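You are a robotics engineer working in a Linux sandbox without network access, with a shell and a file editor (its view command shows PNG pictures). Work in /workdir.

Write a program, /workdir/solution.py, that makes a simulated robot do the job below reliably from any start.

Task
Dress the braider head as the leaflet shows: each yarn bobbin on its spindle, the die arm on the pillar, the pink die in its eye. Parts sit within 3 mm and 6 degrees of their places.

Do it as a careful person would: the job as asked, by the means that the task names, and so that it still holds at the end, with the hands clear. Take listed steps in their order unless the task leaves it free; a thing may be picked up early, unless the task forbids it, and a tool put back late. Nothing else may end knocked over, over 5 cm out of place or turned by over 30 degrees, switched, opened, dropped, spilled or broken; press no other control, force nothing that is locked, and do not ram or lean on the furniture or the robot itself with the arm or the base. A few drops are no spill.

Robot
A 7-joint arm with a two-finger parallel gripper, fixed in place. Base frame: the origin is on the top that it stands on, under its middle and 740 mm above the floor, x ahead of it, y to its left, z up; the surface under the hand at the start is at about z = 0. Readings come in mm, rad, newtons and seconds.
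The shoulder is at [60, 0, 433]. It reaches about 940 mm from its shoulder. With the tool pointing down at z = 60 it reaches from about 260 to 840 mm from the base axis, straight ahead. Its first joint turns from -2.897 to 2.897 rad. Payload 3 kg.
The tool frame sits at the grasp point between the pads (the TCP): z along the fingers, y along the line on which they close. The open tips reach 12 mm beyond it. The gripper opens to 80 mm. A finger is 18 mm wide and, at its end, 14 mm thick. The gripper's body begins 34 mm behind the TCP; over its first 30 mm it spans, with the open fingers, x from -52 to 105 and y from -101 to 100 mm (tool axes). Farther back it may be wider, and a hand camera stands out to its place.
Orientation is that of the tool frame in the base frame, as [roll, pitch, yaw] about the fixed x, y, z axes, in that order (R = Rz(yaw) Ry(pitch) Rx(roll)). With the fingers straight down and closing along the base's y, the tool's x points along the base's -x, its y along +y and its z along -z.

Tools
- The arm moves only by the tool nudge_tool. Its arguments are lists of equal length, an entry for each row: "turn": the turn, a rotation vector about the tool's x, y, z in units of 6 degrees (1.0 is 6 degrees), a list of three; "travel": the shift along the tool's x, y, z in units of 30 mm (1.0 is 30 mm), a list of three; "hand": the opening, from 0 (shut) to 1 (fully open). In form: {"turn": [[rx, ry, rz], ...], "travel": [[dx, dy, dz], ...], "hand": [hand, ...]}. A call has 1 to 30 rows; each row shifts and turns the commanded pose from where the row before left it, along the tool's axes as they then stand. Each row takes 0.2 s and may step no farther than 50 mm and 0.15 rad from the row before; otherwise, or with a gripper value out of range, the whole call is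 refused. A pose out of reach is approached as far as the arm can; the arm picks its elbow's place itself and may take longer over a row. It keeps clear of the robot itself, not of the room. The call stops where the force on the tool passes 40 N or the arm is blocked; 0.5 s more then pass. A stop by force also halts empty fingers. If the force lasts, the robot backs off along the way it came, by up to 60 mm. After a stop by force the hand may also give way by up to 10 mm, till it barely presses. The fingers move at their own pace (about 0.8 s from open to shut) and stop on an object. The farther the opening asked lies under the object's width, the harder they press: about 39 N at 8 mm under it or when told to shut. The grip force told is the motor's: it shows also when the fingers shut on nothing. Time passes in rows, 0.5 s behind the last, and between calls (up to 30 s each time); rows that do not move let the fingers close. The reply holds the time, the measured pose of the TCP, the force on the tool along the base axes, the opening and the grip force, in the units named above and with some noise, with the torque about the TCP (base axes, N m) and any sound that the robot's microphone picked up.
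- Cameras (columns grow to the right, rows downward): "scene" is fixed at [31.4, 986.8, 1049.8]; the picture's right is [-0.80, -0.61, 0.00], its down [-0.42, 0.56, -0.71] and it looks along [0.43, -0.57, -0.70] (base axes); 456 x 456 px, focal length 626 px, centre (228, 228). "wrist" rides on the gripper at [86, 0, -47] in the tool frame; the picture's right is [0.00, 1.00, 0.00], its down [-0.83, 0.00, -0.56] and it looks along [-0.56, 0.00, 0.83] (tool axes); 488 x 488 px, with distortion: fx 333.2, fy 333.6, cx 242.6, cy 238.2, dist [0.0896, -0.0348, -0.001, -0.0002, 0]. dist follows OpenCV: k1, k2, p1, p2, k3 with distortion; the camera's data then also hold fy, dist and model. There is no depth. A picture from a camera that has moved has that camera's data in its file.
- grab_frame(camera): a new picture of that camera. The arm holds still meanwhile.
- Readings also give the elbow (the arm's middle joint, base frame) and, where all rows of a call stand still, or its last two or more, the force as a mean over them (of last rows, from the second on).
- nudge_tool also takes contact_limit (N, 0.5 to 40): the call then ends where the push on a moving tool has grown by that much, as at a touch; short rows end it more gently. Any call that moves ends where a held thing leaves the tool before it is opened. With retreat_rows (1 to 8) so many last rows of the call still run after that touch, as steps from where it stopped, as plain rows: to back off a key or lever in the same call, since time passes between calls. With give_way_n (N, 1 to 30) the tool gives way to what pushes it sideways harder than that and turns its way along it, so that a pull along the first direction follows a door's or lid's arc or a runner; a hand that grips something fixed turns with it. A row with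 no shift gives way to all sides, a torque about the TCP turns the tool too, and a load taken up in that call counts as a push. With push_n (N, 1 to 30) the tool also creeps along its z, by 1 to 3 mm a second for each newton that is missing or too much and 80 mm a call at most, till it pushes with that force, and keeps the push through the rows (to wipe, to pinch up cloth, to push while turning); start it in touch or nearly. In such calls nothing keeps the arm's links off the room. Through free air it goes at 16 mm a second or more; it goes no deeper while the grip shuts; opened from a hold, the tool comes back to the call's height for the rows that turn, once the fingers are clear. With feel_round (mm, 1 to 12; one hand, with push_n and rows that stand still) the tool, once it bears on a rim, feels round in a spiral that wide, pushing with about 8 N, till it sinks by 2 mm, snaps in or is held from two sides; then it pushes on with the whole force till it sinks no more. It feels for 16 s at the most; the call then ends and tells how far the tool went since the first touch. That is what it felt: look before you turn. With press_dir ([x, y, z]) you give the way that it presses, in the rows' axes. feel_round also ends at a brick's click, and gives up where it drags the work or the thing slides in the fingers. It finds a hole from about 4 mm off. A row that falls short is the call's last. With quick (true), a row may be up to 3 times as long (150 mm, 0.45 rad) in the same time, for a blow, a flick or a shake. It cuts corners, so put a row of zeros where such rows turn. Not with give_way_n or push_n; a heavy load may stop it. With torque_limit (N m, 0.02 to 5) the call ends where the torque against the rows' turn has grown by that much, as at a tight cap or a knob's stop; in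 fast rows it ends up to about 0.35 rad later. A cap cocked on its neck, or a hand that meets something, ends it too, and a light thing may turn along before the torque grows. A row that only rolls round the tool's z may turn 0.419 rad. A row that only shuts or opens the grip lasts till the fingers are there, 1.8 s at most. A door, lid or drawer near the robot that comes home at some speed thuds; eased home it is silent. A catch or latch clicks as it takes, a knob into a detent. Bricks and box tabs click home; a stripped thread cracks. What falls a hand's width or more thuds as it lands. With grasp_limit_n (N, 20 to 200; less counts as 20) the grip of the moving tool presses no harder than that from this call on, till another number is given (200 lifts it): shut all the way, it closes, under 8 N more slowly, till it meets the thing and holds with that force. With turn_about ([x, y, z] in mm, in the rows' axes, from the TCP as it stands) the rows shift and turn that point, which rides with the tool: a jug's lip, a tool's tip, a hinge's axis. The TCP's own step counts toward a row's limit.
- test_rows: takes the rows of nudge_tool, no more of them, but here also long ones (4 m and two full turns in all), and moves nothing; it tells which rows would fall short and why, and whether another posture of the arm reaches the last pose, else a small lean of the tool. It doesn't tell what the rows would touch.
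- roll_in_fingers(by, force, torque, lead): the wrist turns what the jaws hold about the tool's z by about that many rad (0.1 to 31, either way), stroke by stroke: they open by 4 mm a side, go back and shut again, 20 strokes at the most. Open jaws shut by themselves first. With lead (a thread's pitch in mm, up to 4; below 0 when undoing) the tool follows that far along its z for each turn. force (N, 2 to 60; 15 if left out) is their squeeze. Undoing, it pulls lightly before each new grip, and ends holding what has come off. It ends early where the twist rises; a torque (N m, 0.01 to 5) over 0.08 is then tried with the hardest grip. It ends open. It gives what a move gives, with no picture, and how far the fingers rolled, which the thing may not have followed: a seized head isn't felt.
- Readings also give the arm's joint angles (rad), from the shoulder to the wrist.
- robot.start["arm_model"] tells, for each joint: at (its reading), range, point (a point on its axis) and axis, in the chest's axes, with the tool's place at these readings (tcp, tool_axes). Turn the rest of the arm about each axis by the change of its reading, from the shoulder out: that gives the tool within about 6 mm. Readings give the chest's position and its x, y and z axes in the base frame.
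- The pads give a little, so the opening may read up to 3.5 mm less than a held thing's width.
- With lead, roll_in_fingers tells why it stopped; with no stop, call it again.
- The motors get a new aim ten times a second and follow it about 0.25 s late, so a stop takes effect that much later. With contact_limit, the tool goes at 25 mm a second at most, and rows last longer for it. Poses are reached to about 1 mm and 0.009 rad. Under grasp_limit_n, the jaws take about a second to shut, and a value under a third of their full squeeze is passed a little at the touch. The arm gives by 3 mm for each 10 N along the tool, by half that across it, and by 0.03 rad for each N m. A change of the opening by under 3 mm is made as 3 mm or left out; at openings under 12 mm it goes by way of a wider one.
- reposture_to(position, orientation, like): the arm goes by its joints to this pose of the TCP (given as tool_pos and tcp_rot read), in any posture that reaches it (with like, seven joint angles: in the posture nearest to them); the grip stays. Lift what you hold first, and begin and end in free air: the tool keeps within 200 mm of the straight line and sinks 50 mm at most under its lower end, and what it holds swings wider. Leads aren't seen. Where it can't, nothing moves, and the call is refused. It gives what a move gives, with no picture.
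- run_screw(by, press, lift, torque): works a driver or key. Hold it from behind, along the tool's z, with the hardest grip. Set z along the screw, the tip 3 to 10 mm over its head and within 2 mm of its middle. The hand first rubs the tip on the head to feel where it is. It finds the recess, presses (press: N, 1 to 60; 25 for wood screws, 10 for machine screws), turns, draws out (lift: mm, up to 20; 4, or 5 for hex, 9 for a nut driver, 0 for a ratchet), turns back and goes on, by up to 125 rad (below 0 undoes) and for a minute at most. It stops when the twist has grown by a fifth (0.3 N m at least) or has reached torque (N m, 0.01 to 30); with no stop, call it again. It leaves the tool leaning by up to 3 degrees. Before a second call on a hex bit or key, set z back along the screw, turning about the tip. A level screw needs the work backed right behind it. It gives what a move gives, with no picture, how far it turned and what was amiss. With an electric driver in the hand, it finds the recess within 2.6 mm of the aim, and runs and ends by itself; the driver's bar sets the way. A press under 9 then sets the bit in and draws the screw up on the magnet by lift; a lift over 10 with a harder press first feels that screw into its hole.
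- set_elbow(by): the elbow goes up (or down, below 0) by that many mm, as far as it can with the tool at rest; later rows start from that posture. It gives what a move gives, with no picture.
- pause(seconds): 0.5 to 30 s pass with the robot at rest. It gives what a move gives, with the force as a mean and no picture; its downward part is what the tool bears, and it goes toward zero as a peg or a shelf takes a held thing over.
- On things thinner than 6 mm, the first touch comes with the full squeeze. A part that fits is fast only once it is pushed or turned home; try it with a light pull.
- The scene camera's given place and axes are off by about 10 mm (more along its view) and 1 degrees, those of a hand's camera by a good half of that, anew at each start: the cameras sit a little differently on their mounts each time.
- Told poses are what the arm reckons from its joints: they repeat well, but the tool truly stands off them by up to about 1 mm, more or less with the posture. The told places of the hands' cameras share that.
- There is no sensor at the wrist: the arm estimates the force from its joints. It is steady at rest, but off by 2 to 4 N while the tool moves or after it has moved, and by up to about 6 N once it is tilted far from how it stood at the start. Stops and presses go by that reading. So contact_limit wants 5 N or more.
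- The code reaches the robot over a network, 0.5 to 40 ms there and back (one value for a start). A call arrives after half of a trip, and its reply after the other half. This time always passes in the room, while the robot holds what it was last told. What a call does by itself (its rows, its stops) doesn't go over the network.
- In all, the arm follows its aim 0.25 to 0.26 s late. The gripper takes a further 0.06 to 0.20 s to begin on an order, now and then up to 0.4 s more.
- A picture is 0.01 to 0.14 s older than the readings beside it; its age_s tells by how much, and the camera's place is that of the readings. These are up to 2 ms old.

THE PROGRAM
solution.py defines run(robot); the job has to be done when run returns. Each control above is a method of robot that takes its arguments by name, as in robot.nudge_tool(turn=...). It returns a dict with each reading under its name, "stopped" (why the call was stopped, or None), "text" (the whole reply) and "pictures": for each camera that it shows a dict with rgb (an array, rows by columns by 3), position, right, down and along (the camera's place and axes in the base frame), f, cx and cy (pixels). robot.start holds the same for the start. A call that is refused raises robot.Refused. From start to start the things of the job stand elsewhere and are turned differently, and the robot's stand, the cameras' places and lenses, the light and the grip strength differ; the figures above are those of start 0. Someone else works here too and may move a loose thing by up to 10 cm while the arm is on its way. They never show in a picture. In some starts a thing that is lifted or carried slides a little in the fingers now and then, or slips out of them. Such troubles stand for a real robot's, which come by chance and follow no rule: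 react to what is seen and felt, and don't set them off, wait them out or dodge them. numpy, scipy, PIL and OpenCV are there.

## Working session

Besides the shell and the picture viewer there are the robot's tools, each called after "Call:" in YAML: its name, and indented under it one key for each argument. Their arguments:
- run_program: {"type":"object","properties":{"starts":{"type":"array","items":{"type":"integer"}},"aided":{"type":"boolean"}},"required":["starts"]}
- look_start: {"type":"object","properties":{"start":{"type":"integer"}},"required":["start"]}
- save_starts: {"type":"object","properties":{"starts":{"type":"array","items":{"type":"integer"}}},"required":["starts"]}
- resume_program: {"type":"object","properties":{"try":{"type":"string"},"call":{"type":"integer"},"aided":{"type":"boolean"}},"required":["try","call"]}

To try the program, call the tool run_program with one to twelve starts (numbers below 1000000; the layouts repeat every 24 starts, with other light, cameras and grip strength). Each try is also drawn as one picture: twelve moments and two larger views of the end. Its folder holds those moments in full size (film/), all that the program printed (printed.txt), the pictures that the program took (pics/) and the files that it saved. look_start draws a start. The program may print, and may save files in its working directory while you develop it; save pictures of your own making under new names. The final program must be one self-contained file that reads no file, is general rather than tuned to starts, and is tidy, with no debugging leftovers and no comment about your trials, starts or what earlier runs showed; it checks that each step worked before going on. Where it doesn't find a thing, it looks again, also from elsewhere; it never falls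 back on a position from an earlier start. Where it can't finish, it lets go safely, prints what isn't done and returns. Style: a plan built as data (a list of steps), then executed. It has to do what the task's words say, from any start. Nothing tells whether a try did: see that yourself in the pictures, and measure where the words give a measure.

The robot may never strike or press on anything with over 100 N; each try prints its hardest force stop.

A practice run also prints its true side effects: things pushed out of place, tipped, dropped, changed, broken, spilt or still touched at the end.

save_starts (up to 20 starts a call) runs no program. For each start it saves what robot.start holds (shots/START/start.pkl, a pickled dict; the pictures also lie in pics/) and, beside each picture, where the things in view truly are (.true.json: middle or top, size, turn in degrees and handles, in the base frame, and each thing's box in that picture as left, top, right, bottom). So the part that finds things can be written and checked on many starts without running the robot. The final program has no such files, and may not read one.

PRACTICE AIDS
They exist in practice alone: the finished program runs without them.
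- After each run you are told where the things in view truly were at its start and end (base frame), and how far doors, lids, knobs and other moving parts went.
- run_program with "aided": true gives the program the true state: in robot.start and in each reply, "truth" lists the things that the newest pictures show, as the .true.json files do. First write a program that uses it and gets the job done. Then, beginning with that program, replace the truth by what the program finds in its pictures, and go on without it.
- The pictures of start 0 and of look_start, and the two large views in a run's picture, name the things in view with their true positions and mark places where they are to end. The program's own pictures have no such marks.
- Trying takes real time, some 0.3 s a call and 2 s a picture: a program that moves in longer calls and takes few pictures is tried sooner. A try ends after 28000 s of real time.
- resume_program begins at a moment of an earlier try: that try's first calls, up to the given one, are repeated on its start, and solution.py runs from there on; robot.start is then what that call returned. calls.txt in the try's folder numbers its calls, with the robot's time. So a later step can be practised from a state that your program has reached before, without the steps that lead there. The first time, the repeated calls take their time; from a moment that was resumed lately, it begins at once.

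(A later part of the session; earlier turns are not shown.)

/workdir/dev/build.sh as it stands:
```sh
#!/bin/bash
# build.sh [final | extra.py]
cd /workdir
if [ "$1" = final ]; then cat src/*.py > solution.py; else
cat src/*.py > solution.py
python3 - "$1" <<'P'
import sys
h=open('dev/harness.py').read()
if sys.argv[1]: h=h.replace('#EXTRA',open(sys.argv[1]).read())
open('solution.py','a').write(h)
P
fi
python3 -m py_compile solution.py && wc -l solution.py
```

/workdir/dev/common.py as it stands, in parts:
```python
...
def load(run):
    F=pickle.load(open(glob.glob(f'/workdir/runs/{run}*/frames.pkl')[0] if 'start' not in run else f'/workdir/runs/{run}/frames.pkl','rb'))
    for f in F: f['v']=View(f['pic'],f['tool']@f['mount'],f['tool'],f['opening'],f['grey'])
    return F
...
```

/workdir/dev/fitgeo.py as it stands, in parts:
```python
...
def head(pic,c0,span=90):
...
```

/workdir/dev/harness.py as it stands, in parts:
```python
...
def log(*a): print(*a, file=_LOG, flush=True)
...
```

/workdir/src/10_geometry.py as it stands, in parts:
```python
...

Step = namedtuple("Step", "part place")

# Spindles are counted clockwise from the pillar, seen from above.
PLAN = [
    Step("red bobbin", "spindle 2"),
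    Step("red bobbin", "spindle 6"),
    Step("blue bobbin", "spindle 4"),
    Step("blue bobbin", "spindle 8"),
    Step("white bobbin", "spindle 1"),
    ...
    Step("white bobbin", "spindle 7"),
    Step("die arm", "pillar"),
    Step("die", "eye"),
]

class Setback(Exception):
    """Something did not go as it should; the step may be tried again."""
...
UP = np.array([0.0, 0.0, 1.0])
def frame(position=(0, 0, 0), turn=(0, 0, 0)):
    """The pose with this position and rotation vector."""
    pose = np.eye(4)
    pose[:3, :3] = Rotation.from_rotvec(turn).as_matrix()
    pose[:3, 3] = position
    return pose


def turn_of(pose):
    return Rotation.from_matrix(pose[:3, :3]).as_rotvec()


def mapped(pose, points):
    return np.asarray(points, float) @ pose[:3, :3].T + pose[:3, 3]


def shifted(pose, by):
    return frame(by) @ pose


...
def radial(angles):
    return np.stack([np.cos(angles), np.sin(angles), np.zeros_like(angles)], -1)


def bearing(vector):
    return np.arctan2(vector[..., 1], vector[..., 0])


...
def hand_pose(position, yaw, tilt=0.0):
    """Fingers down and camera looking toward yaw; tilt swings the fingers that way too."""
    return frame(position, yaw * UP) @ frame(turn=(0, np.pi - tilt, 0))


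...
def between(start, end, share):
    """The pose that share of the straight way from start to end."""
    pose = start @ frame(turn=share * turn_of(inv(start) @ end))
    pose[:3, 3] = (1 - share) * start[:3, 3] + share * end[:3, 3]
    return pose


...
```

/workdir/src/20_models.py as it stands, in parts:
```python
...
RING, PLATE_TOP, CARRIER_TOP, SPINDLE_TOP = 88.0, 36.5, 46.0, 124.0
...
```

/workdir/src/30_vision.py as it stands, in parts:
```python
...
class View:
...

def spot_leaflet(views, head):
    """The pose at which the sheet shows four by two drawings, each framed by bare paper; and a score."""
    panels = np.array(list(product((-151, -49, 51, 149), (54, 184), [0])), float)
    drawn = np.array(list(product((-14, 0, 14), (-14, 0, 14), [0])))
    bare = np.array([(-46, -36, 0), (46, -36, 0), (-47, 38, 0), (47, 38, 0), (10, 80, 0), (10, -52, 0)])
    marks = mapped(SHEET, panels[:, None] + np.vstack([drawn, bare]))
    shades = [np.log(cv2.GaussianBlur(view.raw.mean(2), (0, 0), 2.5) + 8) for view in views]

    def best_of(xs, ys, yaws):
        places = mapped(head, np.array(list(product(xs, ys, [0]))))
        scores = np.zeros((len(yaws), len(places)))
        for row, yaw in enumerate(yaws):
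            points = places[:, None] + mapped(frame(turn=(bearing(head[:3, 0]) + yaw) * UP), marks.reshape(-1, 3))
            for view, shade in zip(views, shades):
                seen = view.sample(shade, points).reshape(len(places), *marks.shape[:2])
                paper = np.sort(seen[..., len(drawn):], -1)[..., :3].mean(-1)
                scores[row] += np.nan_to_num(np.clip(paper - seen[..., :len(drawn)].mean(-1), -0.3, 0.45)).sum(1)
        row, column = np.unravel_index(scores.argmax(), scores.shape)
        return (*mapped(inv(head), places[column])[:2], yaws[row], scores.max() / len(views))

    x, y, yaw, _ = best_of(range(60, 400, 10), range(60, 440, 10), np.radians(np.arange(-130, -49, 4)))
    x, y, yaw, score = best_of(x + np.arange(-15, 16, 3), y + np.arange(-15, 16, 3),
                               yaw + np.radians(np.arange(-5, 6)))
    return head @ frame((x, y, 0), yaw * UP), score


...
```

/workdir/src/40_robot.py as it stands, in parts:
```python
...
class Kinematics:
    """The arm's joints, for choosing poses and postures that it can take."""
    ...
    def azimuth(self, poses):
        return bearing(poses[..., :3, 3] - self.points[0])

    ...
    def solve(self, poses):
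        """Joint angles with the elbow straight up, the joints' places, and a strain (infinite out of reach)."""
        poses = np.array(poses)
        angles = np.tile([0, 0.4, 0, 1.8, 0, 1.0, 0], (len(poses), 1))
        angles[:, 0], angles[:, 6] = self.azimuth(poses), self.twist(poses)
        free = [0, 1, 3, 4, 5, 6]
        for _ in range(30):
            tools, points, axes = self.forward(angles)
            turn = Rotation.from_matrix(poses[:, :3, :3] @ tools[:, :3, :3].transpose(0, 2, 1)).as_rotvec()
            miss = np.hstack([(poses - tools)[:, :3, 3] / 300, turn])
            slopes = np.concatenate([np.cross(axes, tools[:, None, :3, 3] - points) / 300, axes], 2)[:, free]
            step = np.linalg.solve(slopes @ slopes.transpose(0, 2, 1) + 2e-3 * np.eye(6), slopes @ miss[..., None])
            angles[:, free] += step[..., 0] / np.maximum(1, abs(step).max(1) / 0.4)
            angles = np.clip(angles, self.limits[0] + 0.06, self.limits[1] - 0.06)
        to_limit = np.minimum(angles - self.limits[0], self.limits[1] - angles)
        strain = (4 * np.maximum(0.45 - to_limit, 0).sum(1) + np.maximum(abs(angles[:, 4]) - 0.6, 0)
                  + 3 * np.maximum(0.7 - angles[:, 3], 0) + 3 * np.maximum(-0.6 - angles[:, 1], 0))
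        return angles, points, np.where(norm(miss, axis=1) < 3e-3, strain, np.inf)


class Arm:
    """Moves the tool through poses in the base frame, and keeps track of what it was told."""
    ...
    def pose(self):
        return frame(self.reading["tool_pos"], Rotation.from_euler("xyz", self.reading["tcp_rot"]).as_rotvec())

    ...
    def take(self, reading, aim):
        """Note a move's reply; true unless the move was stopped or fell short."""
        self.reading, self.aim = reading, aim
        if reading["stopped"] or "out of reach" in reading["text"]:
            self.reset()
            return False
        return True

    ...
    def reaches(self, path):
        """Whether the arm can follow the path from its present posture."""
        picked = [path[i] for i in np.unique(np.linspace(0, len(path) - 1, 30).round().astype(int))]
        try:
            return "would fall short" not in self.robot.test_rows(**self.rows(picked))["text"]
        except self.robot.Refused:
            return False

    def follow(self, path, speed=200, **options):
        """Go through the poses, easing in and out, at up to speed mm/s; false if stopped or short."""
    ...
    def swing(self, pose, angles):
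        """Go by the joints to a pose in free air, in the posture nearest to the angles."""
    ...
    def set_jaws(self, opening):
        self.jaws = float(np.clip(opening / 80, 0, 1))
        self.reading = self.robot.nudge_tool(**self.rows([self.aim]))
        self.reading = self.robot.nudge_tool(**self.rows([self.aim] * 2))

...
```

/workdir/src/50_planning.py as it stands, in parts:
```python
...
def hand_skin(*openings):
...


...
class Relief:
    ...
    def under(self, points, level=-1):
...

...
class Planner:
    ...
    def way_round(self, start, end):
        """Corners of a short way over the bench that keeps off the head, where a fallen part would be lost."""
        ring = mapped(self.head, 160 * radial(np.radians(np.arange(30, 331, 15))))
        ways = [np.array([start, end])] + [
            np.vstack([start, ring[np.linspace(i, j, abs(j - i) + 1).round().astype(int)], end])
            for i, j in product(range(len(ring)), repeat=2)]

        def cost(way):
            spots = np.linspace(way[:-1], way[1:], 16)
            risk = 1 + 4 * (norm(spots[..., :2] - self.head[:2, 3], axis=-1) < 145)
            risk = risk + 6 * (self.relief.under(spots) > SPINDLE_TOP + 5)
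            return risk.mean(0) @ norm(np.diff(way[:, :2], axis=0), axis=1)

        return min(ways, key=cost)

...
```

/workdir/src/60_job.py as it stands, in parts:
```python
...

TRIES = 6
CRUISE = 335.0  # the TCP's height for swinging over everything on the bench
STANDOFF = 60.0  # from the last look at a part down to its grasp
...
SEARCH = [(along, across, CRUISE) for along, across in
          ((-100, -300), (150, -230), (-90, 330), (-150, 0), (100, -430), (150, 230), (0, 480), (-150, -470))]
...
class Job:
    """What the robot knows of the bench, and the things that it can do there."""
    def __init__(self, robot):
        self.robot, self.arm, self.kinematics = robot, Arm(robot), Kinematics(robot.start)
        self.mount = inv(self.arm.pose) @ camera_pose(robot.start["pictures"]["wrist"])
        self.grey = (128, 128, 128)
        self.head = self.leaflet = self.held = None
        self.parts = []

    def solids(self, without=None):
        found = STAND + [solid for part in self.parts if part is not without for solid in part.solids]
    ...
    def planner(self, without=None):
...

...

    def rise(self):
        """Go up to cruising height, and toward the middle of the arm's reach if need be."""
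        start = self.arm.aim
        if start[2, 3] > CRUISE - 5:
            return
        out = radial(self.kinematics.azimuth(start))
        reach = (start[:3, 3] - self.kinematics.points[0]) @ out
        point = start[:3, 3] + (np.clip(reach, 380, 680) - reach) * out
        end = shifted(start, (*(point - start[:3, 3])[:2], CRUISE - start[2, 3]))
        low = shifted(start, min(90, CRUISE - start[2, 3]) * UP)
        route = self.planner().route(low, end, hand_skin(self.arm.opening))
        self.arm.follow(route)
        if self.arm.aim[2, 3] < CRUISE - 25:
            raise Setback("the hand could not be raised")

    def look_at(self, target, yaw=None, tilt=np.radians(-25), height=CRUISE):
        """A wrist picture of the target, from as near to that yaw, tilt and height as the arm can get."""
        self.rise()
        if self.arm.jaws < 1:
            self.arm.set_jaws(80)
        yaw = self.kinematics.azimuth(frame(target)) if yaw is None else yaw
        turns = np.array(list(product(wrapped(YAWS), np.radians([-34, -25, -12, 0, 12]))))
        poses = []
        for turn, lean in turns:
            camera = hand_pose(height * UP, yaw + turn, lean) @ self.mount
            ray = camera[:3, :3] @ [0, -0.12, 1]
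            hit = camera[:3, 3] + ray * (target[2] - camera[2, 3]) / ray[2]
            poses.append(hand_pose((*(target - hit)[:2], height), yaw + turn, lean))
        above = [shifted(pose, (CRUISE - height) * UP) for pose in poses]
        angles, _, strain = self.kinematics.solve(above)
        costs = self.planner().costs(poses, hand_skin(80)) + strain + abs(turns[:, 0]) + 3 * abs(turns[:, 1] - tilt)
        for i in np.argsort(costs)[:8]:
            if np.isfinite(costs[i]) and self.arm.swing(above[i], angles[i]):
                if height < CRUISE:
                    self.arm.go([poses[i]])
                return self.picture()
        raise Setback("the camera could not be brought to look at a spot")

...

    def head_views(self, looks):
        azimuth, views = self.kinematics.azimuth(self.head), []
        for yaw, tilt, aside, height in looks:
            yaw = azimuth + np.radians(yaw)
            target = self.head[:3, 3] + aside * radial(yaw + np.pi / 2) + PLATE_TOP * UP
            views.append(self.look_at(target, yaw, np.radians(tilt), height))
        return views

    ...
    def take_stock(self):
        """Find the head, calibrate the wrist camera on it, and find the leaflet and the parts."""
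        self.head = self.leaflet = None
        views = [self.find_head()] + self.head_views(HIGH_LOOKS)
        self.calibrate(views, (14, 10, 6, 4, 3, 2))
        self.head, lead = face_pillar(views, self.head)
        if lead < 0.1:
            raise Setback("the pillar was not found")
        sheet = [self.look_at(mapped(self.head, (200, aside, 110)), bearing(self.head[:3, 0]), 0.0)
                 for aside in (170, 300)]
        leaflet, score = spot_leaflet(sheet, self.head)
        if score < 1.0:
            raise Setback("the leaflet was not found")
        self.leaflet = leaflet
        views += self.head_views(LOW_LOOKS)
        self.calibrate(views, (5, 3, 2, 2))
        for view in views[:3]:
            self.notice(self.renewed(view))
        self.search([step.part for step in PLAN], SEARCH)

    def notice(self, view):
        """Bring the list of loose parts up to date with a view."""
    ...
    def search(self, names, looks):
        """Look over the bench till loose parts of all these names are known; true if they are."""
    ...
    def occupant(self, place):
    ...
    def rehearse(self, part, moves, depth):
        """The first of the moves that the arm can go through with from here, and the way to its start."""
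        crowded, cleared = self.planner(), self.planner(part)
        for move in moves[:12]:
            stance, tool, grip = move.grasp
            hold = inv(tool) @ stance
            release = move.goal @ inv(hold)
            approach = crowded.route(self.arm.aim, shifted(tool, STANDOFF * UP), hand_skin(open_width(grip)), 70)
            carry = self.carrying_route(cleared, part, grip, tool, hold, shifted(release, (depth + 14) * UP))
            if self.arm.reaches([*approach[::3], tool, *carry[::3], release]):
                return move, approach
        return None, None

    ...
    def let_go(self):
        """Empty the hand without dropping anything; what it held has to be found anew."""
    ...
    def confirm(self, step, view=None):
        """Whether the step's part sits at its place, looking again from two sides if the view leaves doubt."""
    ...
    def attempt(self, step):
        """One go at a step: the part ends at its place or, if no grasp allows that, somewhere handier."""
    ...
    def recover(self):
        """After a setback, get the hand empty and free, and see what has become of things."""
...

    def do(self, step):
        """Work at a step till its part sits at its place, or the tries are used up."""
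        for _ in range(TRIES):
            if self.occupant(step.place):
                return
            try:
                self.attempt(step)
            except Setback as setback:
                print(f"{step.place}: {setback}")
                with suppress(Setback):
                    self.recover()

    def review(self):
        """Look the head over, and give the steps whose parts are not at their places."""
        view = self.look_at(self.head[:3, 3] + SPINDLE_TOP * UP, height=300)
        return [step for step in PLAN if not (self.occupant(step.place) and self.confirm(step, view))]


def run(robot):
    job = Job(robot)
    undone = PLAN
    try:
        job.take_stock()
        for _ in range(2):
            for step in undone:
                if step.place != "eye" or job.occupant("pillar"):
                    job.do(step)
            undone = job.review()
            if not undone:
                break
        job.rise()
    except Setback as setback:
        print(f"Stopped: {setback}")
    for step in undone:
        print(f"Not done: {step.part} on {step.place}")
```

View /tmp/m.png

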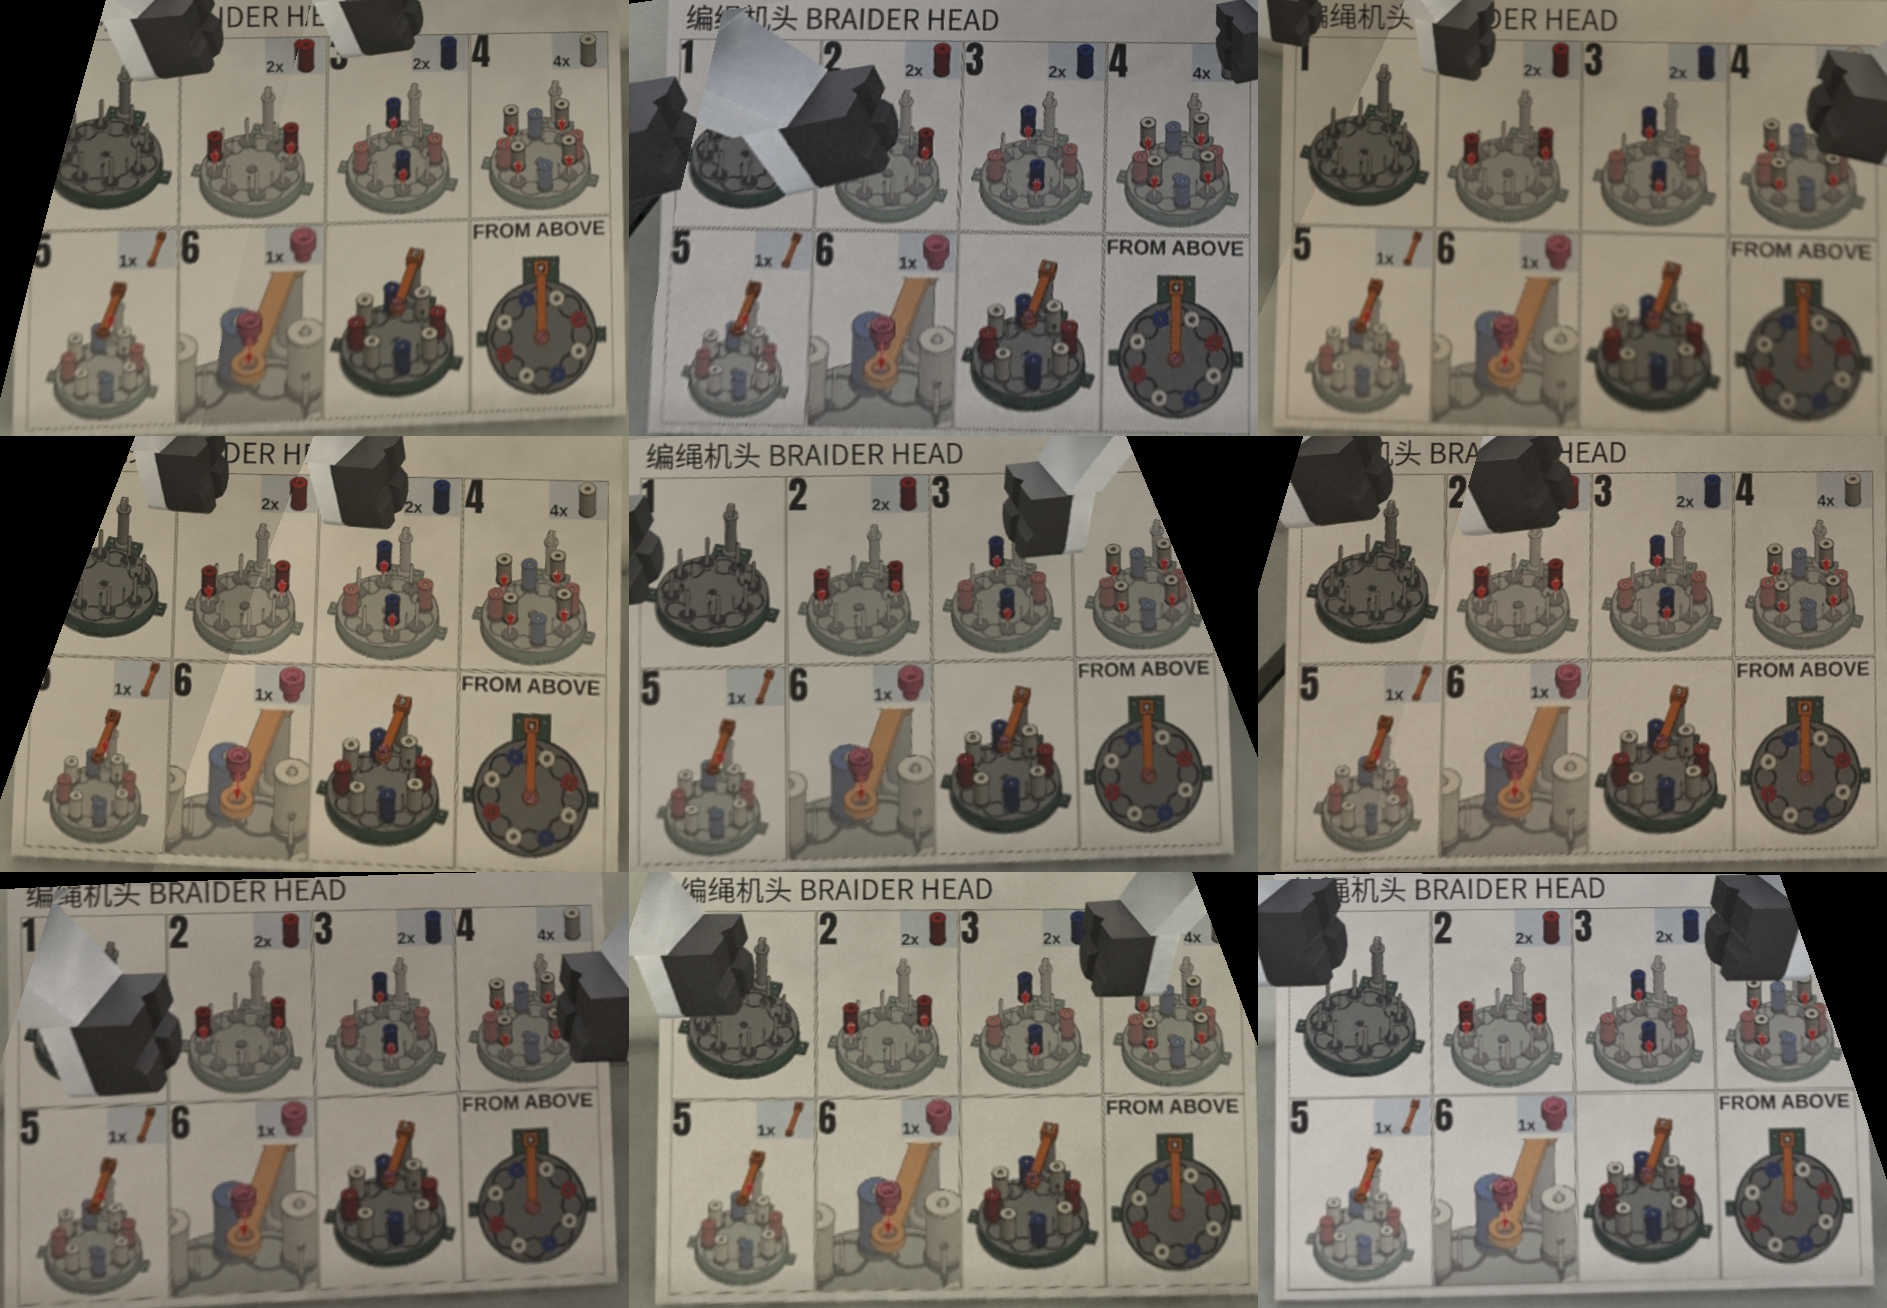

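```bash
cd /workdir; cat > dev/post.py <<'E'
import re,sys,glob,numpy as np
np.set_printoptions(precision=1,suppress=True,linewidth=170)
for f in sorted(glob.glob(f'runs/{sys.argv[1]}*/log.txt')):
    last=0;n=0
    for l in open(f):
        m=re.search(r'^\s+(\d+) (\w+).*t=\d+ \[([^]]*)\].* q \[([^]]*)\]',l)
        if not m: continue
        p=np.array(m[3].split(),float); q=np.array(m[4].split(),float)
        bad=abs(q[2])>0.5 or abs(q[4])>1.2
        if bad and not last: print(f[5:-8],m[1],m[2],p,'r',round(np.hypot(p[0]-60,p[1])),q)
        last=bad
E
python3 dev/post.py 011
```

```text
011_start0 69 nudge [327.9 128.2 193. ] r 297 [ 1.4  0.4 -1.2  2.6 -2.2 -0.5  1. ]
011_start0 209 nudge [443.6 242.6 334.6] r 454 [-0.  -0.2  0.6  2.5  0.1  0.8 -1.9]
011_start0 240 nudge [302.7 -87.8  75.2] r 258 [-0.3  0.5  0.1  2.7  1.8  0.1 -0.3]
011_start0 328 nudge [787.7 159.4 138.8] r 745 [-0.6  1.3  0.9  1.6 -0.3  0.4 -1.2]
011_start0 375 nudge [375.9 243.3 191.8] r 399 [ 0.6  0.1 -0.   2.7 -1.9  0.3 -0.7]
011_start10 69 nudge [ 357.6 -176.4  193.8] r 346 [ 1.2  0.6 -1.4  2.8  1.2  0.6 -2.1]
011_start10 120 nudge [ 637.2 -193.4  137.2] r 609 [-1.   0.8  0.6  2.  -0.2  0.5 -1.5]
011_start10 272 nudge [315.3  26.1 537.2] r 257 [-2.2  1.1  2.6  2.5 -0.3  1.8  0.9]
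011_start10 289 nudge [ 635.3 -338.4  335.3] r 667 [-1.1  0.6  0.7  1.7 -0.2  1.   1.6]
011_start10 306 nudge [ 335.2 -314.7  194. ] r 418 [-0.2  0.2 -0.6  2.7  0.3  0.4  1.3]
011_start10 314 nudge [ 335.  -314.7  207.6] r 418 [-0.2  0.1 -0.6  2.7  0.2  0.4  1.4]
011_start10 331 nudge [ 439.  -209.2  191.3] r 433 [ 0.2  0.3 -0.6  2.4 -0.3  0.8 -0.6]
011_start11 94 nudge [591.6 195.4 192.6] r 566 [ 1.1  0.7 -0.7  2.  -0.   0.9 -1.1]
011_start11 145 nudge [681.4 127.5 335.1] r 634 [-0.5  0.5  0.7  1.8 -0.4  1.  -3. ]
011_start11 157 nudge [690.1 122.7 335.1] r 642 [-0.5  0.5  0.8  1.8 -0.4  1.  -3. ]
011_start11 258 nudge [543.6 243.8 334.4] r 542 [-0.2  0.2  0.6  2.2  0.1  0.9 -2. ]
011_start2 93 nudge [ 295.6 -491.6  192.6] r 545 [-2.3  0.7  1.   2.3 -0.3  0.3 -1.2]
011_start2 159 nudge [ 208.5 -579.1  137.3] r 598 [-2.   0.8  0.6  1.9 -0.1  0.7 -1.8]
011_start2 233 nudge [ 344.3 -444.2  193.5] r 527 [-1.6  0.4  0.6  2.3 -0.1  0.6 -1.8]
011_start2 243 nudge [ 343.5 -444.1  335.4] r 527 [-1.7  0.1  0.6  2.2  0.1  0.9 -1.9]
011_start2 300 nudge [ 308.3 -252.7   91.8] r 354 [-0.6  0.4 -0.1  2.6 -1.3  0.5 -0.2]
011_start4 58 nudge [292.6 122.8 116.3] r 263 [ 0.9  0.4 -0.7  2.9 -1.3 -0.3 -0.2]
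011_start4 75 nudge [428.4 129.7 334.9] r 391 [-0.3 -0.4  0.6  2.7  0.3  0.8 -1.5]
011_start4 165 nudge [674.5 232.2 334.9] r 657 [-0.2  0.5  0.6  1.7 -0.3  1.  -2.3]
011_start4 247 nudge [544.1 243.1 334.5] r 542 [-0.1  0.1  0.6  2.2 -0.1  0.8 -2.1]
011_start4 308 nudge [509.7  12.4 194.7] r 450 [ 0.6  0.2 -0.6  2.6  0.3  0.4  1.4]
011_start4 316 nudge [509.9  13.4 207.2] r 450 [ 0.7  0.2 -0.6  2.6  0.3  0.4  1.4]
011_start4 325 nudge [359.2 151.8  92.2] r 336 [ 0.6  0.4  0.   2.7 -2.6  0.7  0. ]
011_start5 57 nudge [433.9  67.4 334.7] r 380 [ 1.9  0.7 -1.8  2.4  0.6  1.4 -0.4]
011_start5 236 nudge [ 521.4 -248.3  335.4] r 524 [-1.1  0.1  0.6  2.3 -0.   0.8 -2.1]
011_start6 92 nudge [542.  245.  194.7] r 541 [-0.2  0.5  0.7  2.2 -0.5  0.6 -2.8]
011_start6 103 nudge [541.8 245.2 159.7] r 541 [-0.2  0.6  0.6  2.2 -0.6  0.5 -2.8]
011_start6 174 nudge [427.  130.4 194.4] r 389 [-0.4  0.1  0.7  2.8 -0.2  0.3 -2.1]
011_start6 184 nudge [427.  130.1 334.3] r 389 [-0.3 -0.4  0.7  2.7  0.3  0.8 -2.5]
011_start7 69 nudge [329.  228.9 192.8] r 353 [ 1.4  0.1 -0.7  2.6  0.2  0.8 -3.1]
011_start7 77 nudge [329.  228.6 161.5] r 353 [ 1.4  0.3 -0.6  2.6  0.4  0.7 -3.3]
011_start7 238 nudge [513.1 414.2 334.9] r 614 [ 0.1  0.4  0.7  1.9 -0.3  0.9 -2.7]
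011_start7 258 nudge [510.4 414.7 335.1] r 612 [ 0.1  0.4  0.7  1.9 -0.3  1.  -2.7]
011_start7 301 nudge [718.7 285.   68.1] r 718 [-0.2  1.3  0.7  1.4 -0.2  0.6 -1.5]
011_start8 70 nudge [ 323.2 -141.9  195. ] r 299 [ 0.4 -0.  -0.9  2.8 -0.2  0.7 -3.2]
011_start8 94 nudge [ 649.7 -311.6  138.3] r 667 [-1.2  0.9  0.6  1.9 -0.1  0.2 -1.1]
011_start8 204 nudge [273.8  52.2 116. ] r 220 [-1.2 -0.7  2.1  2.9  1.6  0.6 -1.5]
011_start8 261 nudge [ 573.5 -384.    69.1] r 641 [ 0.   1.  -0.6  1.8  0.   0.4 -1.5]
011_start8 279 nudge [ 130.7 -235.2   75.6] r 246 [-1.6  0.5  0.4  2.8  1.4 -0.1 -0.5]
011_start9 111 nudge [325.1  -2.7 115.7] r 265 [-1.7 -0.6  2.2  2.9  1.7  0.5 -1.2]
011_start9 191 nudge [428.7  -3.9 194.2] r 369 [-0.7  0.   0.6  2.8 -0.1  0.3 -0.8]
011_start9 201 nudge [440.2  -4.1 335. ] r 380 [-0.6 -0.4  0.6  2.7  0.3  0.8 -1.1]
011_start9 245 nudge [814.   82.8  67.2] r 759 [-0.6  1.4  0.9  1.3 -0.3  0.5 -1.3]
```

```bash
cd /workdir; python3 - <<'E'
import json,glob,pickle,numpy as np
for s in range(12):
    try: st=pickle.load(open(f'shots/{s}/start.pkl','rb'))
    except Exception as e: print(s,'none'); continue
    T=json.load(open(glob.glob(f'shots/{s}/pics/*scene*.true.json')[0]))
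    T=T if isinstance(T,list) else T.get('things',T)
    print(s, st['arm_model']['point'][0], st['chest position'], np.round(st['tool_pos']), [(t['name'][:8],t.get('centre'),t.get('size')) for t in T if t['name'] not in('yarn bobbin','die arm','braiding die')][:4] if s<2 else '')
E
```

```text
0 [60.0, 0.0, 0.0] [-0.1, 0.0, 433.3] [525. 192. 413.] []
1 [60.0, 0.0, 0.0] [0.0, -0.0, 432.9] [  -2. -490.  366.] [('braider ', [-25.0, -664.0, 133.0], [420.0, 193.0, 265.0])]
2 [60.0, 0.0, 0.0] [-0.0, -0.0, 433.0] [ 314. -440.  401.] 
3 [60.0, 0.0, 0.0] [0.1, -0.0, 433.1] [ 415. -252.  361.] 
4 [60.0, 0.0, 0.0] [0.0, 0.0, 433.1] [497. 122. 360.] 
5 [60.0, 0.0, 0.0] [0.1, -0.1, 433.0] [ 274. -378.  394.] 
6 [60.0, 0.0, 0.0] [0.0, -0.0, 433.0] [434. 354. 339.] 
7 [60.0, 0.0, 0.0] [-0.0, -0.1, 433.0] [302. 364. 336.] 
8 [60.0, 0.0, 0.0] [0.0, 0.1, 433.1] [ 410. -335.  336.] 
9 [60.0, 0.0, 0.0] [-0.1, -0.1, 432.9] [451. 271. 324.] 
10 [60.0, 0.0, 0.0] [-0.0, -0.1, 432.8] [477. -87. 318.] 
11 [60.0, 0.0, 0.0] [0.1, -0.2, 433.1] [483. 164. 324.] 
```

```bash
cd /workdir; cat > dev/holds.py <<'E'
import re,sys,glob,numpy as np
np.set_printoptions(precision=1,suppress=True,linewidth=170)
for f in sorted(glob.glob(f'runs/{sys.argv[1]}*/log.txt')):
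    out=[]
    for l in open(f):
        m=re.search(r'hold \[([^]]*)\].*NOW (\w+ ?\w*) \[.*tilt ([\d.]+) .*ERR \[([^]]*)\] truetilt (\d+)',l)
        if m:
            e=np.array(m[4].split(),float); h=np.array(m[1].split(),float)
            if abs(e).max()>1.5 or float(m[3])>1.5 or int(m[5])>1: out.append(f'{m[2]} h{h} tilt{m[3]} e{e} tt{m[5]}')
    print(f[5:-8],out)
E
python3 dev/holds.py 011; grep -h "left the tool" runs/01[01]*/log.txt | sed -E 's/q \[[^]]*\]//' | cut -c1-260
```

```text
011_start0 []
011_start10 ['red bobbin h[-0.3  0.  56.1] tilt0.4 e[ 0.4  1.6 -0.4] tt0', 'die h[-15.6   0.   27.2] tilt1.7 e[ 0.6  1.3 -1.1] tt2']
011_start11 ['white bobbin h[ 7.1  0.1 54.8] tilt1.6 e[-1.3  0.3  0. ] tt0']
011_start2 ['die h[-15.4  -0.   26.8] tilt1.7 e[ 0.3 -0.3 -0.3] tt2']
011_start4 ['red bobbin h[-0.7  0.  57.1] tilt0.2 e[ 1.6  1.1 -0.1] tt0', 'blue bobbin h[-18.8   0.   52.2] tilt0.2 e[ 1.8 -0.3  0.7] tt0', 'die h[-20.8  -0.8  25.7] tilt1.5 e[2.  1.1 0.2] tt1']
011_start5 ['red bobbin h[ 0.1 -0.  56.8] tilt0.0 e[-0.5 -1.7 -0.1] tt1', 'blue bobbin h[19.7 -0.  52.6] tilt0.3 e[ 1.6 -1.6  0.1] tt0', 'white bobbin h[-0.1 -0.  56. ] tilt0.4 e[ 0.2 -1.7 -0.3] tt0', 'die h[-11.1  -0.   29.2] tilt1.3 e[-0.6 -1.6 -0.4] tt1']
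011_start6 ['die h[-5.   0.  29.2] tilt1.7 e[ 1.2  0.1 -0.1] tt2']
011_start7 []
011_start8 []
011_start9 ['die arm h[109.1  -0.   40. ] tilt2.4 e[ 0.2 -0.7 -0.3] tt3', 'die h[-4.5 -0.1 28.9] tilt0.5 e[-0.1 -0.3  0.1] tt2']
    142 nudge 22  t=237 [681.5 128.3 130.8] F [ 1.8  0.9 -0.7] o 0.0 23.9  stopped in row 6: the held thing left the tool; the commanded pose is now the measured one 
SETBACK in attempt stopped in row 6: the held thing left the tool; the commanded pose is now the measured one
    162 nudge 17  t=271 [674.2 232.2 136.1] F [-1.4  2.7 -1.1] o 0.0 19.7  stopped in row 6: the held thing left the tool; the commanded pose is now the measured one 
SETBACK in attempt stopped in row 6: the held thing left the tool; the commanded pose is now the measured one
    142 nudge 17  t=243 [589.7 419.3 138.8] F [-0.5  2.6 -0.3] o 0.0 32.1  stopped in row 7: the held thing left the tool; the commanded pose is now the measured one 
SETBACK in attempt stopped in row 7: the held thing left the tool; the commanded pose is now the measured one
    235 nudge 17  t=389 [513.4 415.2 124.3] F [ 0.1  0.8 -2.9] o 0.0 31.2  stopped in row 5: the held thing left the tool; the commanded pose is now the measured one 
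SETBACK in attempt stopped in row 5: the held thing left the tool; the commanded pose is now the measured one
    255 nudge 17  t=420 [511.4 414.8 136.6] F [-0.6  1.7 -2.2] o 0.0 33.9  stopped in row 6: the held thing left the tool; the commanded pose is now the measured one 
SETBACK in attempt stopped in row 6: the held thing left the tool; the commanded pose is now the measured one
```

```bash
cd /workdir; sed -n 76,82p runs/011_start0/calls.txt | cut -c1-150; cat > /tmp/x.py <<'E'
def run(robot):
    print(sorted(robot.start.keys()))
    a=Arm(robot)
    def show(n): r=a.reading; print(n,np.array(r['tool_pos']),np.array(r['joint angles']),np.array(r['elbow']),r['stopped'],[l for l in r.get('text','').split('\n') if 'elbow' in l or 'reach' in l])
    show('start')
    a.take(robot.set_elbow(by=300),a.aim); show('elbow')
    a.follow([shifted(a.aim,(30,10,335-a.aim[2,3]))]); show('rise')
E
dev/build.sh /tmp/x.py
```

```text
76 133.5 s nudge_tool
77 135.5 s nudge_tool
78 135.5 s grab_frame
79 137.0 s nudge_tool
80 137.8 s nudge_tool
81 138.6 s nudge_tool
82 139.3 s nudge_tool
1424 solution.py
```

Call:
resume_program:
  try: "011_start0"
  call: 80
  aided: true

```text
start 0: the program ran to its end; ended at 140 s after 2 calls; force stops 0; side effects: none; picture: runs/012_start0/film.png
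truly, at the start (base frame, mm): yarn bobbin middle [905.0, 156.0, 35.0], turned -1.0 degrees; yarn bobbin middle [638.0, 104.0, 35.0], turned 150.0 degrees; yarn bobbin middle [605.0, 218.0, 35.0], turned 27.0 degrees; yarn bobbin middle [725.0, 329.0, 35.0], turned -136.0 degrees; yarn bobbin middle [492.0, 325.0, 35.0], turned -171.0 degrees; yarn bobbin middle [778.0, 147.0, 35.0], turned -34.0 degrees; yarn bobbin middle [592.0, 291.0, 35.0], turned -97.0 degrees; yarn bobbin middle [277.0, 328.0, 35.0], turned -95.0 degrees; die arm middle [309.0, -48.0, 12.0], turned -8.0 degrees; braiding die middle [201.0, 175.0, 14.0], turned 7.0 degrees
truly, at the end (base frame, mm): yarn bobbin middle [905.0, 156.0, 35.0], turned -1.0 degrees; yarn bobbin middle [638.0, 104.0, 35.0], turned 150.0 degrees; yarn bobbin middle [605.0, 218.0, 35.0], turned 27.0 degrees; yarn bobbin middle [725.0, 329.0, 35.0], turned -136.0 degrees; yarn bobbin middle [329.0, 128.0, 81.0], turned -110.0 degrees; yarn bobbin middle [778.0, 147.0, 35.0], turned -34.0 degrees; yarn bobbin middle [592.0, 291.0, 35.0], turned -97.0 degrees; yarn bobbin middle [277.0, 328.0, 35.0], turned -95.0 degrees; die arm middle [309.0, -48.0, 12.0], turned -8.0 degrees; braiding die middle [201.0, 175.0, 14.0], turned 7.0 degrees
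['arm_model', 'chest axes', 'chest position', 'elbow', 'force', 'grip_force', 'joint angles', "joints allow a turn about the tool's z of", 'moment', 'opening', 'out of reach, approached as far as the arm can', 'pictures', 'stopped', 't', 'tcp_rot', 'text', 'tool_pos', 'truth']
start [341.  133.9 250.4] [ 1.3  0.2 -0.9  2.5 -2.9 -0.6  1.7] [152.8  82.1 734.8] None ['elbow: [152.8, 82.1, 734.8]', 'out of reach, approached as far as the arm can: row 1 (row 1: joint 5, 6 at its end (1 is at the shoulder); short by 14.0 mm and 0.0 rad)']
elbow [341.1 133.9 250.4] [ 1.3  0.2 -0.9  2.5 -2.9 -0.6  1.7] [152.8  82.1 734.8] None ['elbow: [152.8, 82.1, 734.8]', 'out of reach, approached as far as the arm can: row 1']
rise [341.2 134.  251.1] [ 1.3  0.2 -0.9  2.5 -2.9 -0.6  1.7] [152.8  82.1 734.8] None ['elbow: [152.8, 82.1, 734.8]', 'out of reach, approached as far as the arm can: row 1 (row 1: joint 5, 6 at its end (1 is at the shoulder); short by 10.0 mm and 0.0 rad)']
```

```bash
cd /workdir; cat > /tmp/x.py <<'E'
def run(robot):
    a=Arm(robot); k=Kinematics(robot.start)
    def show(n): r=a.reading; print(n,np.array(r['tool_pos']),np.array(r['joint angles']),r['stopped'],[l for l in r.get('text','').split('\n') if 'reach' in l])
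    show('start')
    s=a.aim; az=k.azimuth(s); out=radial(az); ok=[]
    for r in (300,380):
      for lean in (0,-0.3,0.3,-0.6,0.6):
        end=frame(k.points[0]*[1,1,0]+r*out+335*UP,lean*radial(az+np.pi/2))@frame(turn=turn_of(s))
        path=[between(s,end,x) for x in np.linspace(0,1,10)]
        print(r,lean,a.reaches(path), end=' | ')
        if a.reaches(path): ok.append(path)
    if ok: a.follow(ok[0]); show('rise')
    p=hand_pose((450,200,335),0.4,-0.4); print(a.swing(p,k.solve([p])[0][0])); show('swing')
E
dev/build.sh /tmp/x.py
```

```text
1430 solution.py
```

Call:
resume_program:
  try: "011_start0"
  call: 78

```text
start 0: the program ran to its end; ended at 144 s after 23 calls; force stops 0; side effects: none; picture: runs/013_start0/film.png
truly, at the start (base frame, mm): yarn bobbin middle [905.0, 156.0, 35.0], turned -1.0 degrees; yarn bobbin middle [638.0, 104.0, 35.0], turned 150.0 degrees; yarn bobbin middle [605.0, 218.0, 35.0], turned 27.0 degrees; yarn bobbin middle [725.0, 329.0, 35.0], turned -136.0 degrees; yarn bobbin middle [492.0, 325.0, 35.0], turned -171.0 degrees; yarn bobbin middle [778.0, 147.0, 35.0], turned -34.0 degrees; yarn bobbin middle [592.0, 291.0, 35.0], turned -97.0 degrees; yarn bobbin middle [277.0, 328.0, 35.0], turned -95.0 degrees; die arm middle [309.0, -48.0, 12.0], turned -8.0 degrees; braiding die middle [201.0, 175.0, 14.0], turned 7.0 degrees
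truly, at the end (base frame, mm): yarn bobbin middle [905.0, 156.0, 35.0], turned -1.0 degrees; yarn bobbin middle [638.0, 104.0, 35.0], turned 150.0 degrees; yarn bobbin middle [605.0, 218.0, 35.0], turned 27.0 degrees; yarn bobbin middle [725.0, 329.0, 35.0], turned -136.0 degrees; yarn bobbin middle [329.0, 128.0, 81.0], turned -110.0 degrees; yarn bobbin middle [778.0, 147.0, 35.0], turned -34.0 degrees; yarn bobbin middle [592.0, 291.0, 35.0], turned -97.0 degrees; yarn bobbin middle [277.0, 328.0, 35.0], turned -95.0 degrees; die arm middle [309.0, -48.0, 12.0], turned -8.0 degrees; braiding die middle [201.0, 175.0, 14.0], turned 7.0 degrees
start [329.1 128.  161.8] [ 1.2  0.5 -1.   2.6 -2.1 -0.5  0.9] None []
300 0 False | 300 -0.3 True | 300 0.3 False | 300 -0.6 True | 300 0.6 False | 380 0 False | 380 -0.3 True | 380 0.3 False | 380 -0.6 True | 380 0.6 False | rise [330.8 129.6 335.1] [ 2.8  0.4 -2.6  2.7 -2.7 -0.6  1.5] None []
True
swing [449.9 199.6 334.7] [ 0.5  0.  -0.1  2.2  0.   1.3  0.1] None []
```

```bash
cd /workdir; python3 - <<'E'
import re
def sub(f,a,b):
    s=open(f).read(); assert s.count(a)==1,(f,a,s.count(a)); open(f,'w').write(s.replace(a,b))
g='src/10_geometry.py'; v='src/30_vision.py'; r='src/40_robot.py'; p='src/50_planning.py'; j='src/60_job.py'
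sub(g,'''Step = namedtuple("Step", "part place")

# Spindles are counted clockwise from the pillar, seen from above.
''','''# A step puts a part at a place, once the places that it needs are filled.
Step = namedtuple("Step", "part place needs", defaults=[()])

# Spindles are counted clockwise from the pillar, seen from above.
''')
sub(g,'''    Step("die arm", "pillar"),
    Step("die", "eye"),
''','''    Step("die arm", "pillar", needs=tuple(f"spindle {number}" for number in range(1, 9))),
    Step("die", "eye", needs=("pillar",)),
''')
sub(v,'''def spot_leaflet(views, head):
    """The pose at which the sheet shows four by two drawings, each framed by bare paper; and a score."""''',
'''def spot_leaflet(views, head, side):
    """The pose, on that side of the head, at which a sheet shows four by two framed drawings; and a score."""''')
sub(v,'''best_of(range(60, 400, 10), range(60, 440, 10), np.radians(np.arange(-130, -49, 4)))''',
'''best_of(range(60, 400, 10), side * np.arange(0, 460, 10), np.radians(np.arange(-130, -49, 4)))''')
sub(p,'''        """Corners of a short way over the bench that keeps off the head, where a fallen part would be lost."""''',
'''        """Corners of a short way that keeps off the robot's foot and off the head, where a fall does most harm."""''')
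sub(p,'''            risk = risk + 6 * (self.relief.under(spots) > SPINDLE_TOP + 5)
''','''            risk = risk + 6 * (self.relief.under(spots) > SPINDLE_TOP + 5)
            risk = risk + 0.25 * np.maximum(340 - norm(spots[..., :2] - self.kinematics.points[0, :2], axis=-1), 0)
''')
sub(r,'''        strain = (4 * np.maximum(0.45 - to_limit, 0).sum(1) + np.maximum(abs(angles[:, 4]) - 0.6, 0)
                  + 3 * np.maximum(0.7 - angles[:, 3], 0) + 3 * np.maximum(-0.6 - angles[:, 1], 0))
''','''        excess = np.column_stack([0.45 - to_limit, abs(angles[:, 4]) - 0.6, 0.7 - angles[:, 3], -0.6 - angles[:, 1],
                                  0.25 - angles[:, 5]])
        strain = np.maximum(excess, 0) @ ([4] * 7 + [1, 3, 3, 3])
''')
s=open(j).read()
a=s.index('    def rise(self):'); b=s.index('    def look_at(')
s=s[:a]+'''    def rise(self):
        """Go up to cruising height, toward the middle of the arm's reach and leaning if need be."""
        for lean in (0, -0.3, -0.6, 0.3, 0):
            start = self.arm.aim
            if start[2, 3] > CRUISE - 5:
                return
            azimuth = self.kinematics.azimuth(start)
            reach = np.clip(norm((start[:3, 3] - self.kinematics.points[0])[:2]), 380, 680)
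            point = self.kinematics.points[0] * [1, 1, 0] + reach * radial(azimuth) + CRUISE * UP
            end = frame(point, lean * radial(azimuth + np.pi / 2)) @ frame(turn=turn_of(start))
            low = shifted(start, min(90, CRUISE - start[2, 3]) * UP)
            route = self.planner().route(low, end, hand_skin(self.arm.opening))
            if self.arm.reaches(route):
                self.arm.follow(route)
        self.arm.follow(route)
        if self.arm.aim[2, 3] < CRUISE - 25:
            raise Setback("the hand could not be raised")

'''+s[b:]
open(j,'w').write(s)
sub(j,'''        sheet = [self.look_at(mapped(self.head, (200, aside, 110)), bearing(self.head[:3, 0]), 0.0)
                 for aside in (170, 300)]
        leaflet, score = spot_leaflet(sheet, self.head)
        if score < 1.0:
            raise Setback("the leaflet was not found")
        self.leaflet = leaflet
''','''        self.leaflet = self.find_leaflet()
''')
sub(j,'''    def head_views(self, looks):''','''    def find_leaflet(self):
        """The pose of the leaflet, which stands in the hand's way beside the pillar."""
        for along, side in product((200, 100), (1, -1)):
            with suppress(Setback):
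                views = [self.look_at(mapped(self.head, (along, side * aside, 110)), bearing(self.head[:3, 0]), 0.0)
                         for aside in (170, 300)]
                leaflet, score = spot_leaflet(views, self.head, side)
                if score > 1.2:
                    return leaflet
        raise Setback("the leaflet was not found")

    def head_views(self, looks):''')
sub(j,'''            if self.arm.reaches([*approach[::3], tool, *carry[::3], release]):
''','''            low_enough = all(pose[2, 3] < CRUISE + 10 for pose in approach + carry)
            if low_enough and self.arm.reaches([*approach[::3], tool, *carry[::3], release]):
''')
E
sed -i 's/lambda r, v, h: log(.leaflet./lambda r, v, h, s: log("leaflet"/' dev/harness.py; grep -n "spot_leaflet" dev/harness.py | cut -c1-120
cat > /tmp/l.py <<'E'
exec(open('dev/common.py').read())
for s in (0,2,4,5,6,7):
    F=load(f'011_start{s}'); H=F[-1]['head']
    print(s,[round(spot_leaflet([F[k]['v'] for k in ks],H,sd)[1],2) for ks in ((7,8),(3,4),(5,6)) for sd in (1,-1)])
E
python3 /tmp/l.py
```

```text
56:_wrap(None, 'spot_leaflet', lambda r, v, h, s: log("leaflet", mapped(r[0], (0, 96.5, 0)), f'{np.degrees(bearing(r[0][
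0 [np.float64(2.32), np.float64(0.42), np.float64(0.51), np.float64(0.61), np.float64(0.45), np.float64(0.47)]
2 [np.float64(2.92), np.float64(0.95), np.float64(1.22), np.float64(0.59), np.float64(0.66), np.float64(0.95)]
4 [np.float64(2.5), np.float64(1.16), np.float64(1.1), np.float64(0.46), np.float64(0.57), np.float64(0.68)]
5 [np.float64(2.15), np.float64(0.95), np.float64(1.15), np.float64(0.55), np.float64(0.42), np.float64(0.49)]
6 [np.float64(2.26), np.float64(1.1), np.float64(0.77), np.float64(0.65), np.float64(0.95), np.float64(0.73)]
7 [np.float64(2.45), np.float64(0.92), np.float64(0.72), np.float64(0.66), np.float64(0.58), np.float64(0.57)]
```

```bash
cd /workdir; python3 - <<'E'
j='src/60_job.py'
s=open(j).read()
a=s.index('    def rise(self):'); b=s.index('    def look_at(')
s=s[:a]+'''    def rise(self):
        """Go up to cruising height, toward the middle of the arm's reach and leaning if need be."""
        start = self.arm.aim
        if start[2, 3] > CRUISE - 5:
            return
        foot, azimuth = self.kinematics.points[0] * [1, 1, 0], self.kinematics.azimuth(start)
        point = foot + np.clip(norm((start[:3, 3] - foot)[:2]), 380, 680) * radial(azimuth) + CRUISE * UP
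        low, planner = shifted(start, min(90, CRUISE - start[2, 3]) * UP), self.planner()
        ends = [frame(point, lean * radial(azimuth + np.pi / 2)) @ frame(turn=turn_of(start))
                for lean in (0, -0.3, -0.6, 0.3)]
        routes = [planner.route(low, end, hand_skin(self.arm.opening)) for end in ends]
        self.arm.follow(next(filter(self.arm.reaches, routes), routes[0]))
        if self.arm.aim[2, 3] < CRUISE - 25:
            raise Setback("the hand could not be raised")

'''+s[b:]
s=s.replace('score > 1.2','score > 1.6')
a=s.index('    def do(self, step):')
s=s[:a]+'''    def do(self, step):
        """Work at a step till its part sits at its place, or the tries are used up."""
        for _ in range(TRIES):
            if self.occupant(step.place) or not all(map(self.occupant, step.needs)):
                return
            try:
                self.attempt(step)
            except Setback as setback:
                print(f"Setback at the {step.place}: {setback}")
                with suppress(Setback):
                    self.recover()

    def review(self):
        """Look the head over; a part that no longer sits at its place counts as not done."""
        view = self.look_at(self.head[:3, 3] + SPINDLE_TOP * UP, height=300)
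        for step in PLAN:
            if self.occupant(step.place):
                self.confirm(step, view)

    def undone(self):
        return [step for step in PLAN if not self.occupant(step.place)]

    def withdraw(self):
        """End with the hand empty and clear of everything."""
        with suppress(Setback, self.robot.Refused):
            if self.held:
                self.let_go()
        with suppress(Setback, self.robot.Refused):
            self.rise()


def run(robot):
    job = Job(robot)
    for _ in range(ROUNDS):
        try:
            if not job.ready:
                job.take_stock()
            for step in PLAN:
                job.do(step)
            job.review()
        except (Setback, robot.Refused) as setback:
            print(f"Setback: {setback}")
        job.withdraw()
        if not job.undone():
            return
    for step in job.undone():
        print(f"Not done: {step.part} at the {step.place}")
'''
s=s.replace('TRIES = 6\n','ROUNDS, TRIES = 3, 6  # through the plan, and at each step in a round\n')
s=s.replace('''        self.parts = []

    def solids''','''        self.parts, self.ready = [], False

    def solids''')
s=s.replace('''        self.search([step.part for step in PLAN], SEARCH)
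''','''        self.search([step.part for step in PLAN], SEARCH)
        self.ready = True
''')
open(j,'w').write(s)
E
cat > dev/x_drop.py <<'E'
_put=Job.put; _D={}
def _dropput(j,goal,depth):
    if 'rng' not in _D:
        _D['rng']=r=np.random.default_rng(int(abs(sum(j.robot.start['tool_pos'])*10))+SEED)
        _D['todo']=[['red bobbin','blue bobbin'][r.integers(2)],'white bobbin','die arm','die']
    r=_D['rng']; name=j.held.part.kind.name
    if name in _D['todo'] and depth:
        _D['todo'].remove(name)
        h=r.uniform(30,90); a=r.uniform(0,6.28); t=r.uniform(*TILT)
        p=shifted(j.arm.aim,h*UP); j.arm.follow([p],90)
        q=frame(p[:3,3],t*radial(a))@frame(turn=turn_of(p)); j.arm.follow([q],90)
        j.arm.jaws=1.0; j.arm.follow([shifted(j.arm.aim,40*UP)],90); j.arm.follow([shifted(j.arm.aim,40*UP)],90); j.arm.set_jaws(0)
        log('DROP',name,round(h),round(t,2))
        raise Setback('staged drop')
    return _put(j,goal,depth)
Job.put=_dropput
E
(echo "SEED=0; TILT=(0.3,0.5)"; cat dev/x_drop.py) > /tmp/x.py; dev/build.sh /tmp/x.py
```

```text
1457 solution.py
```

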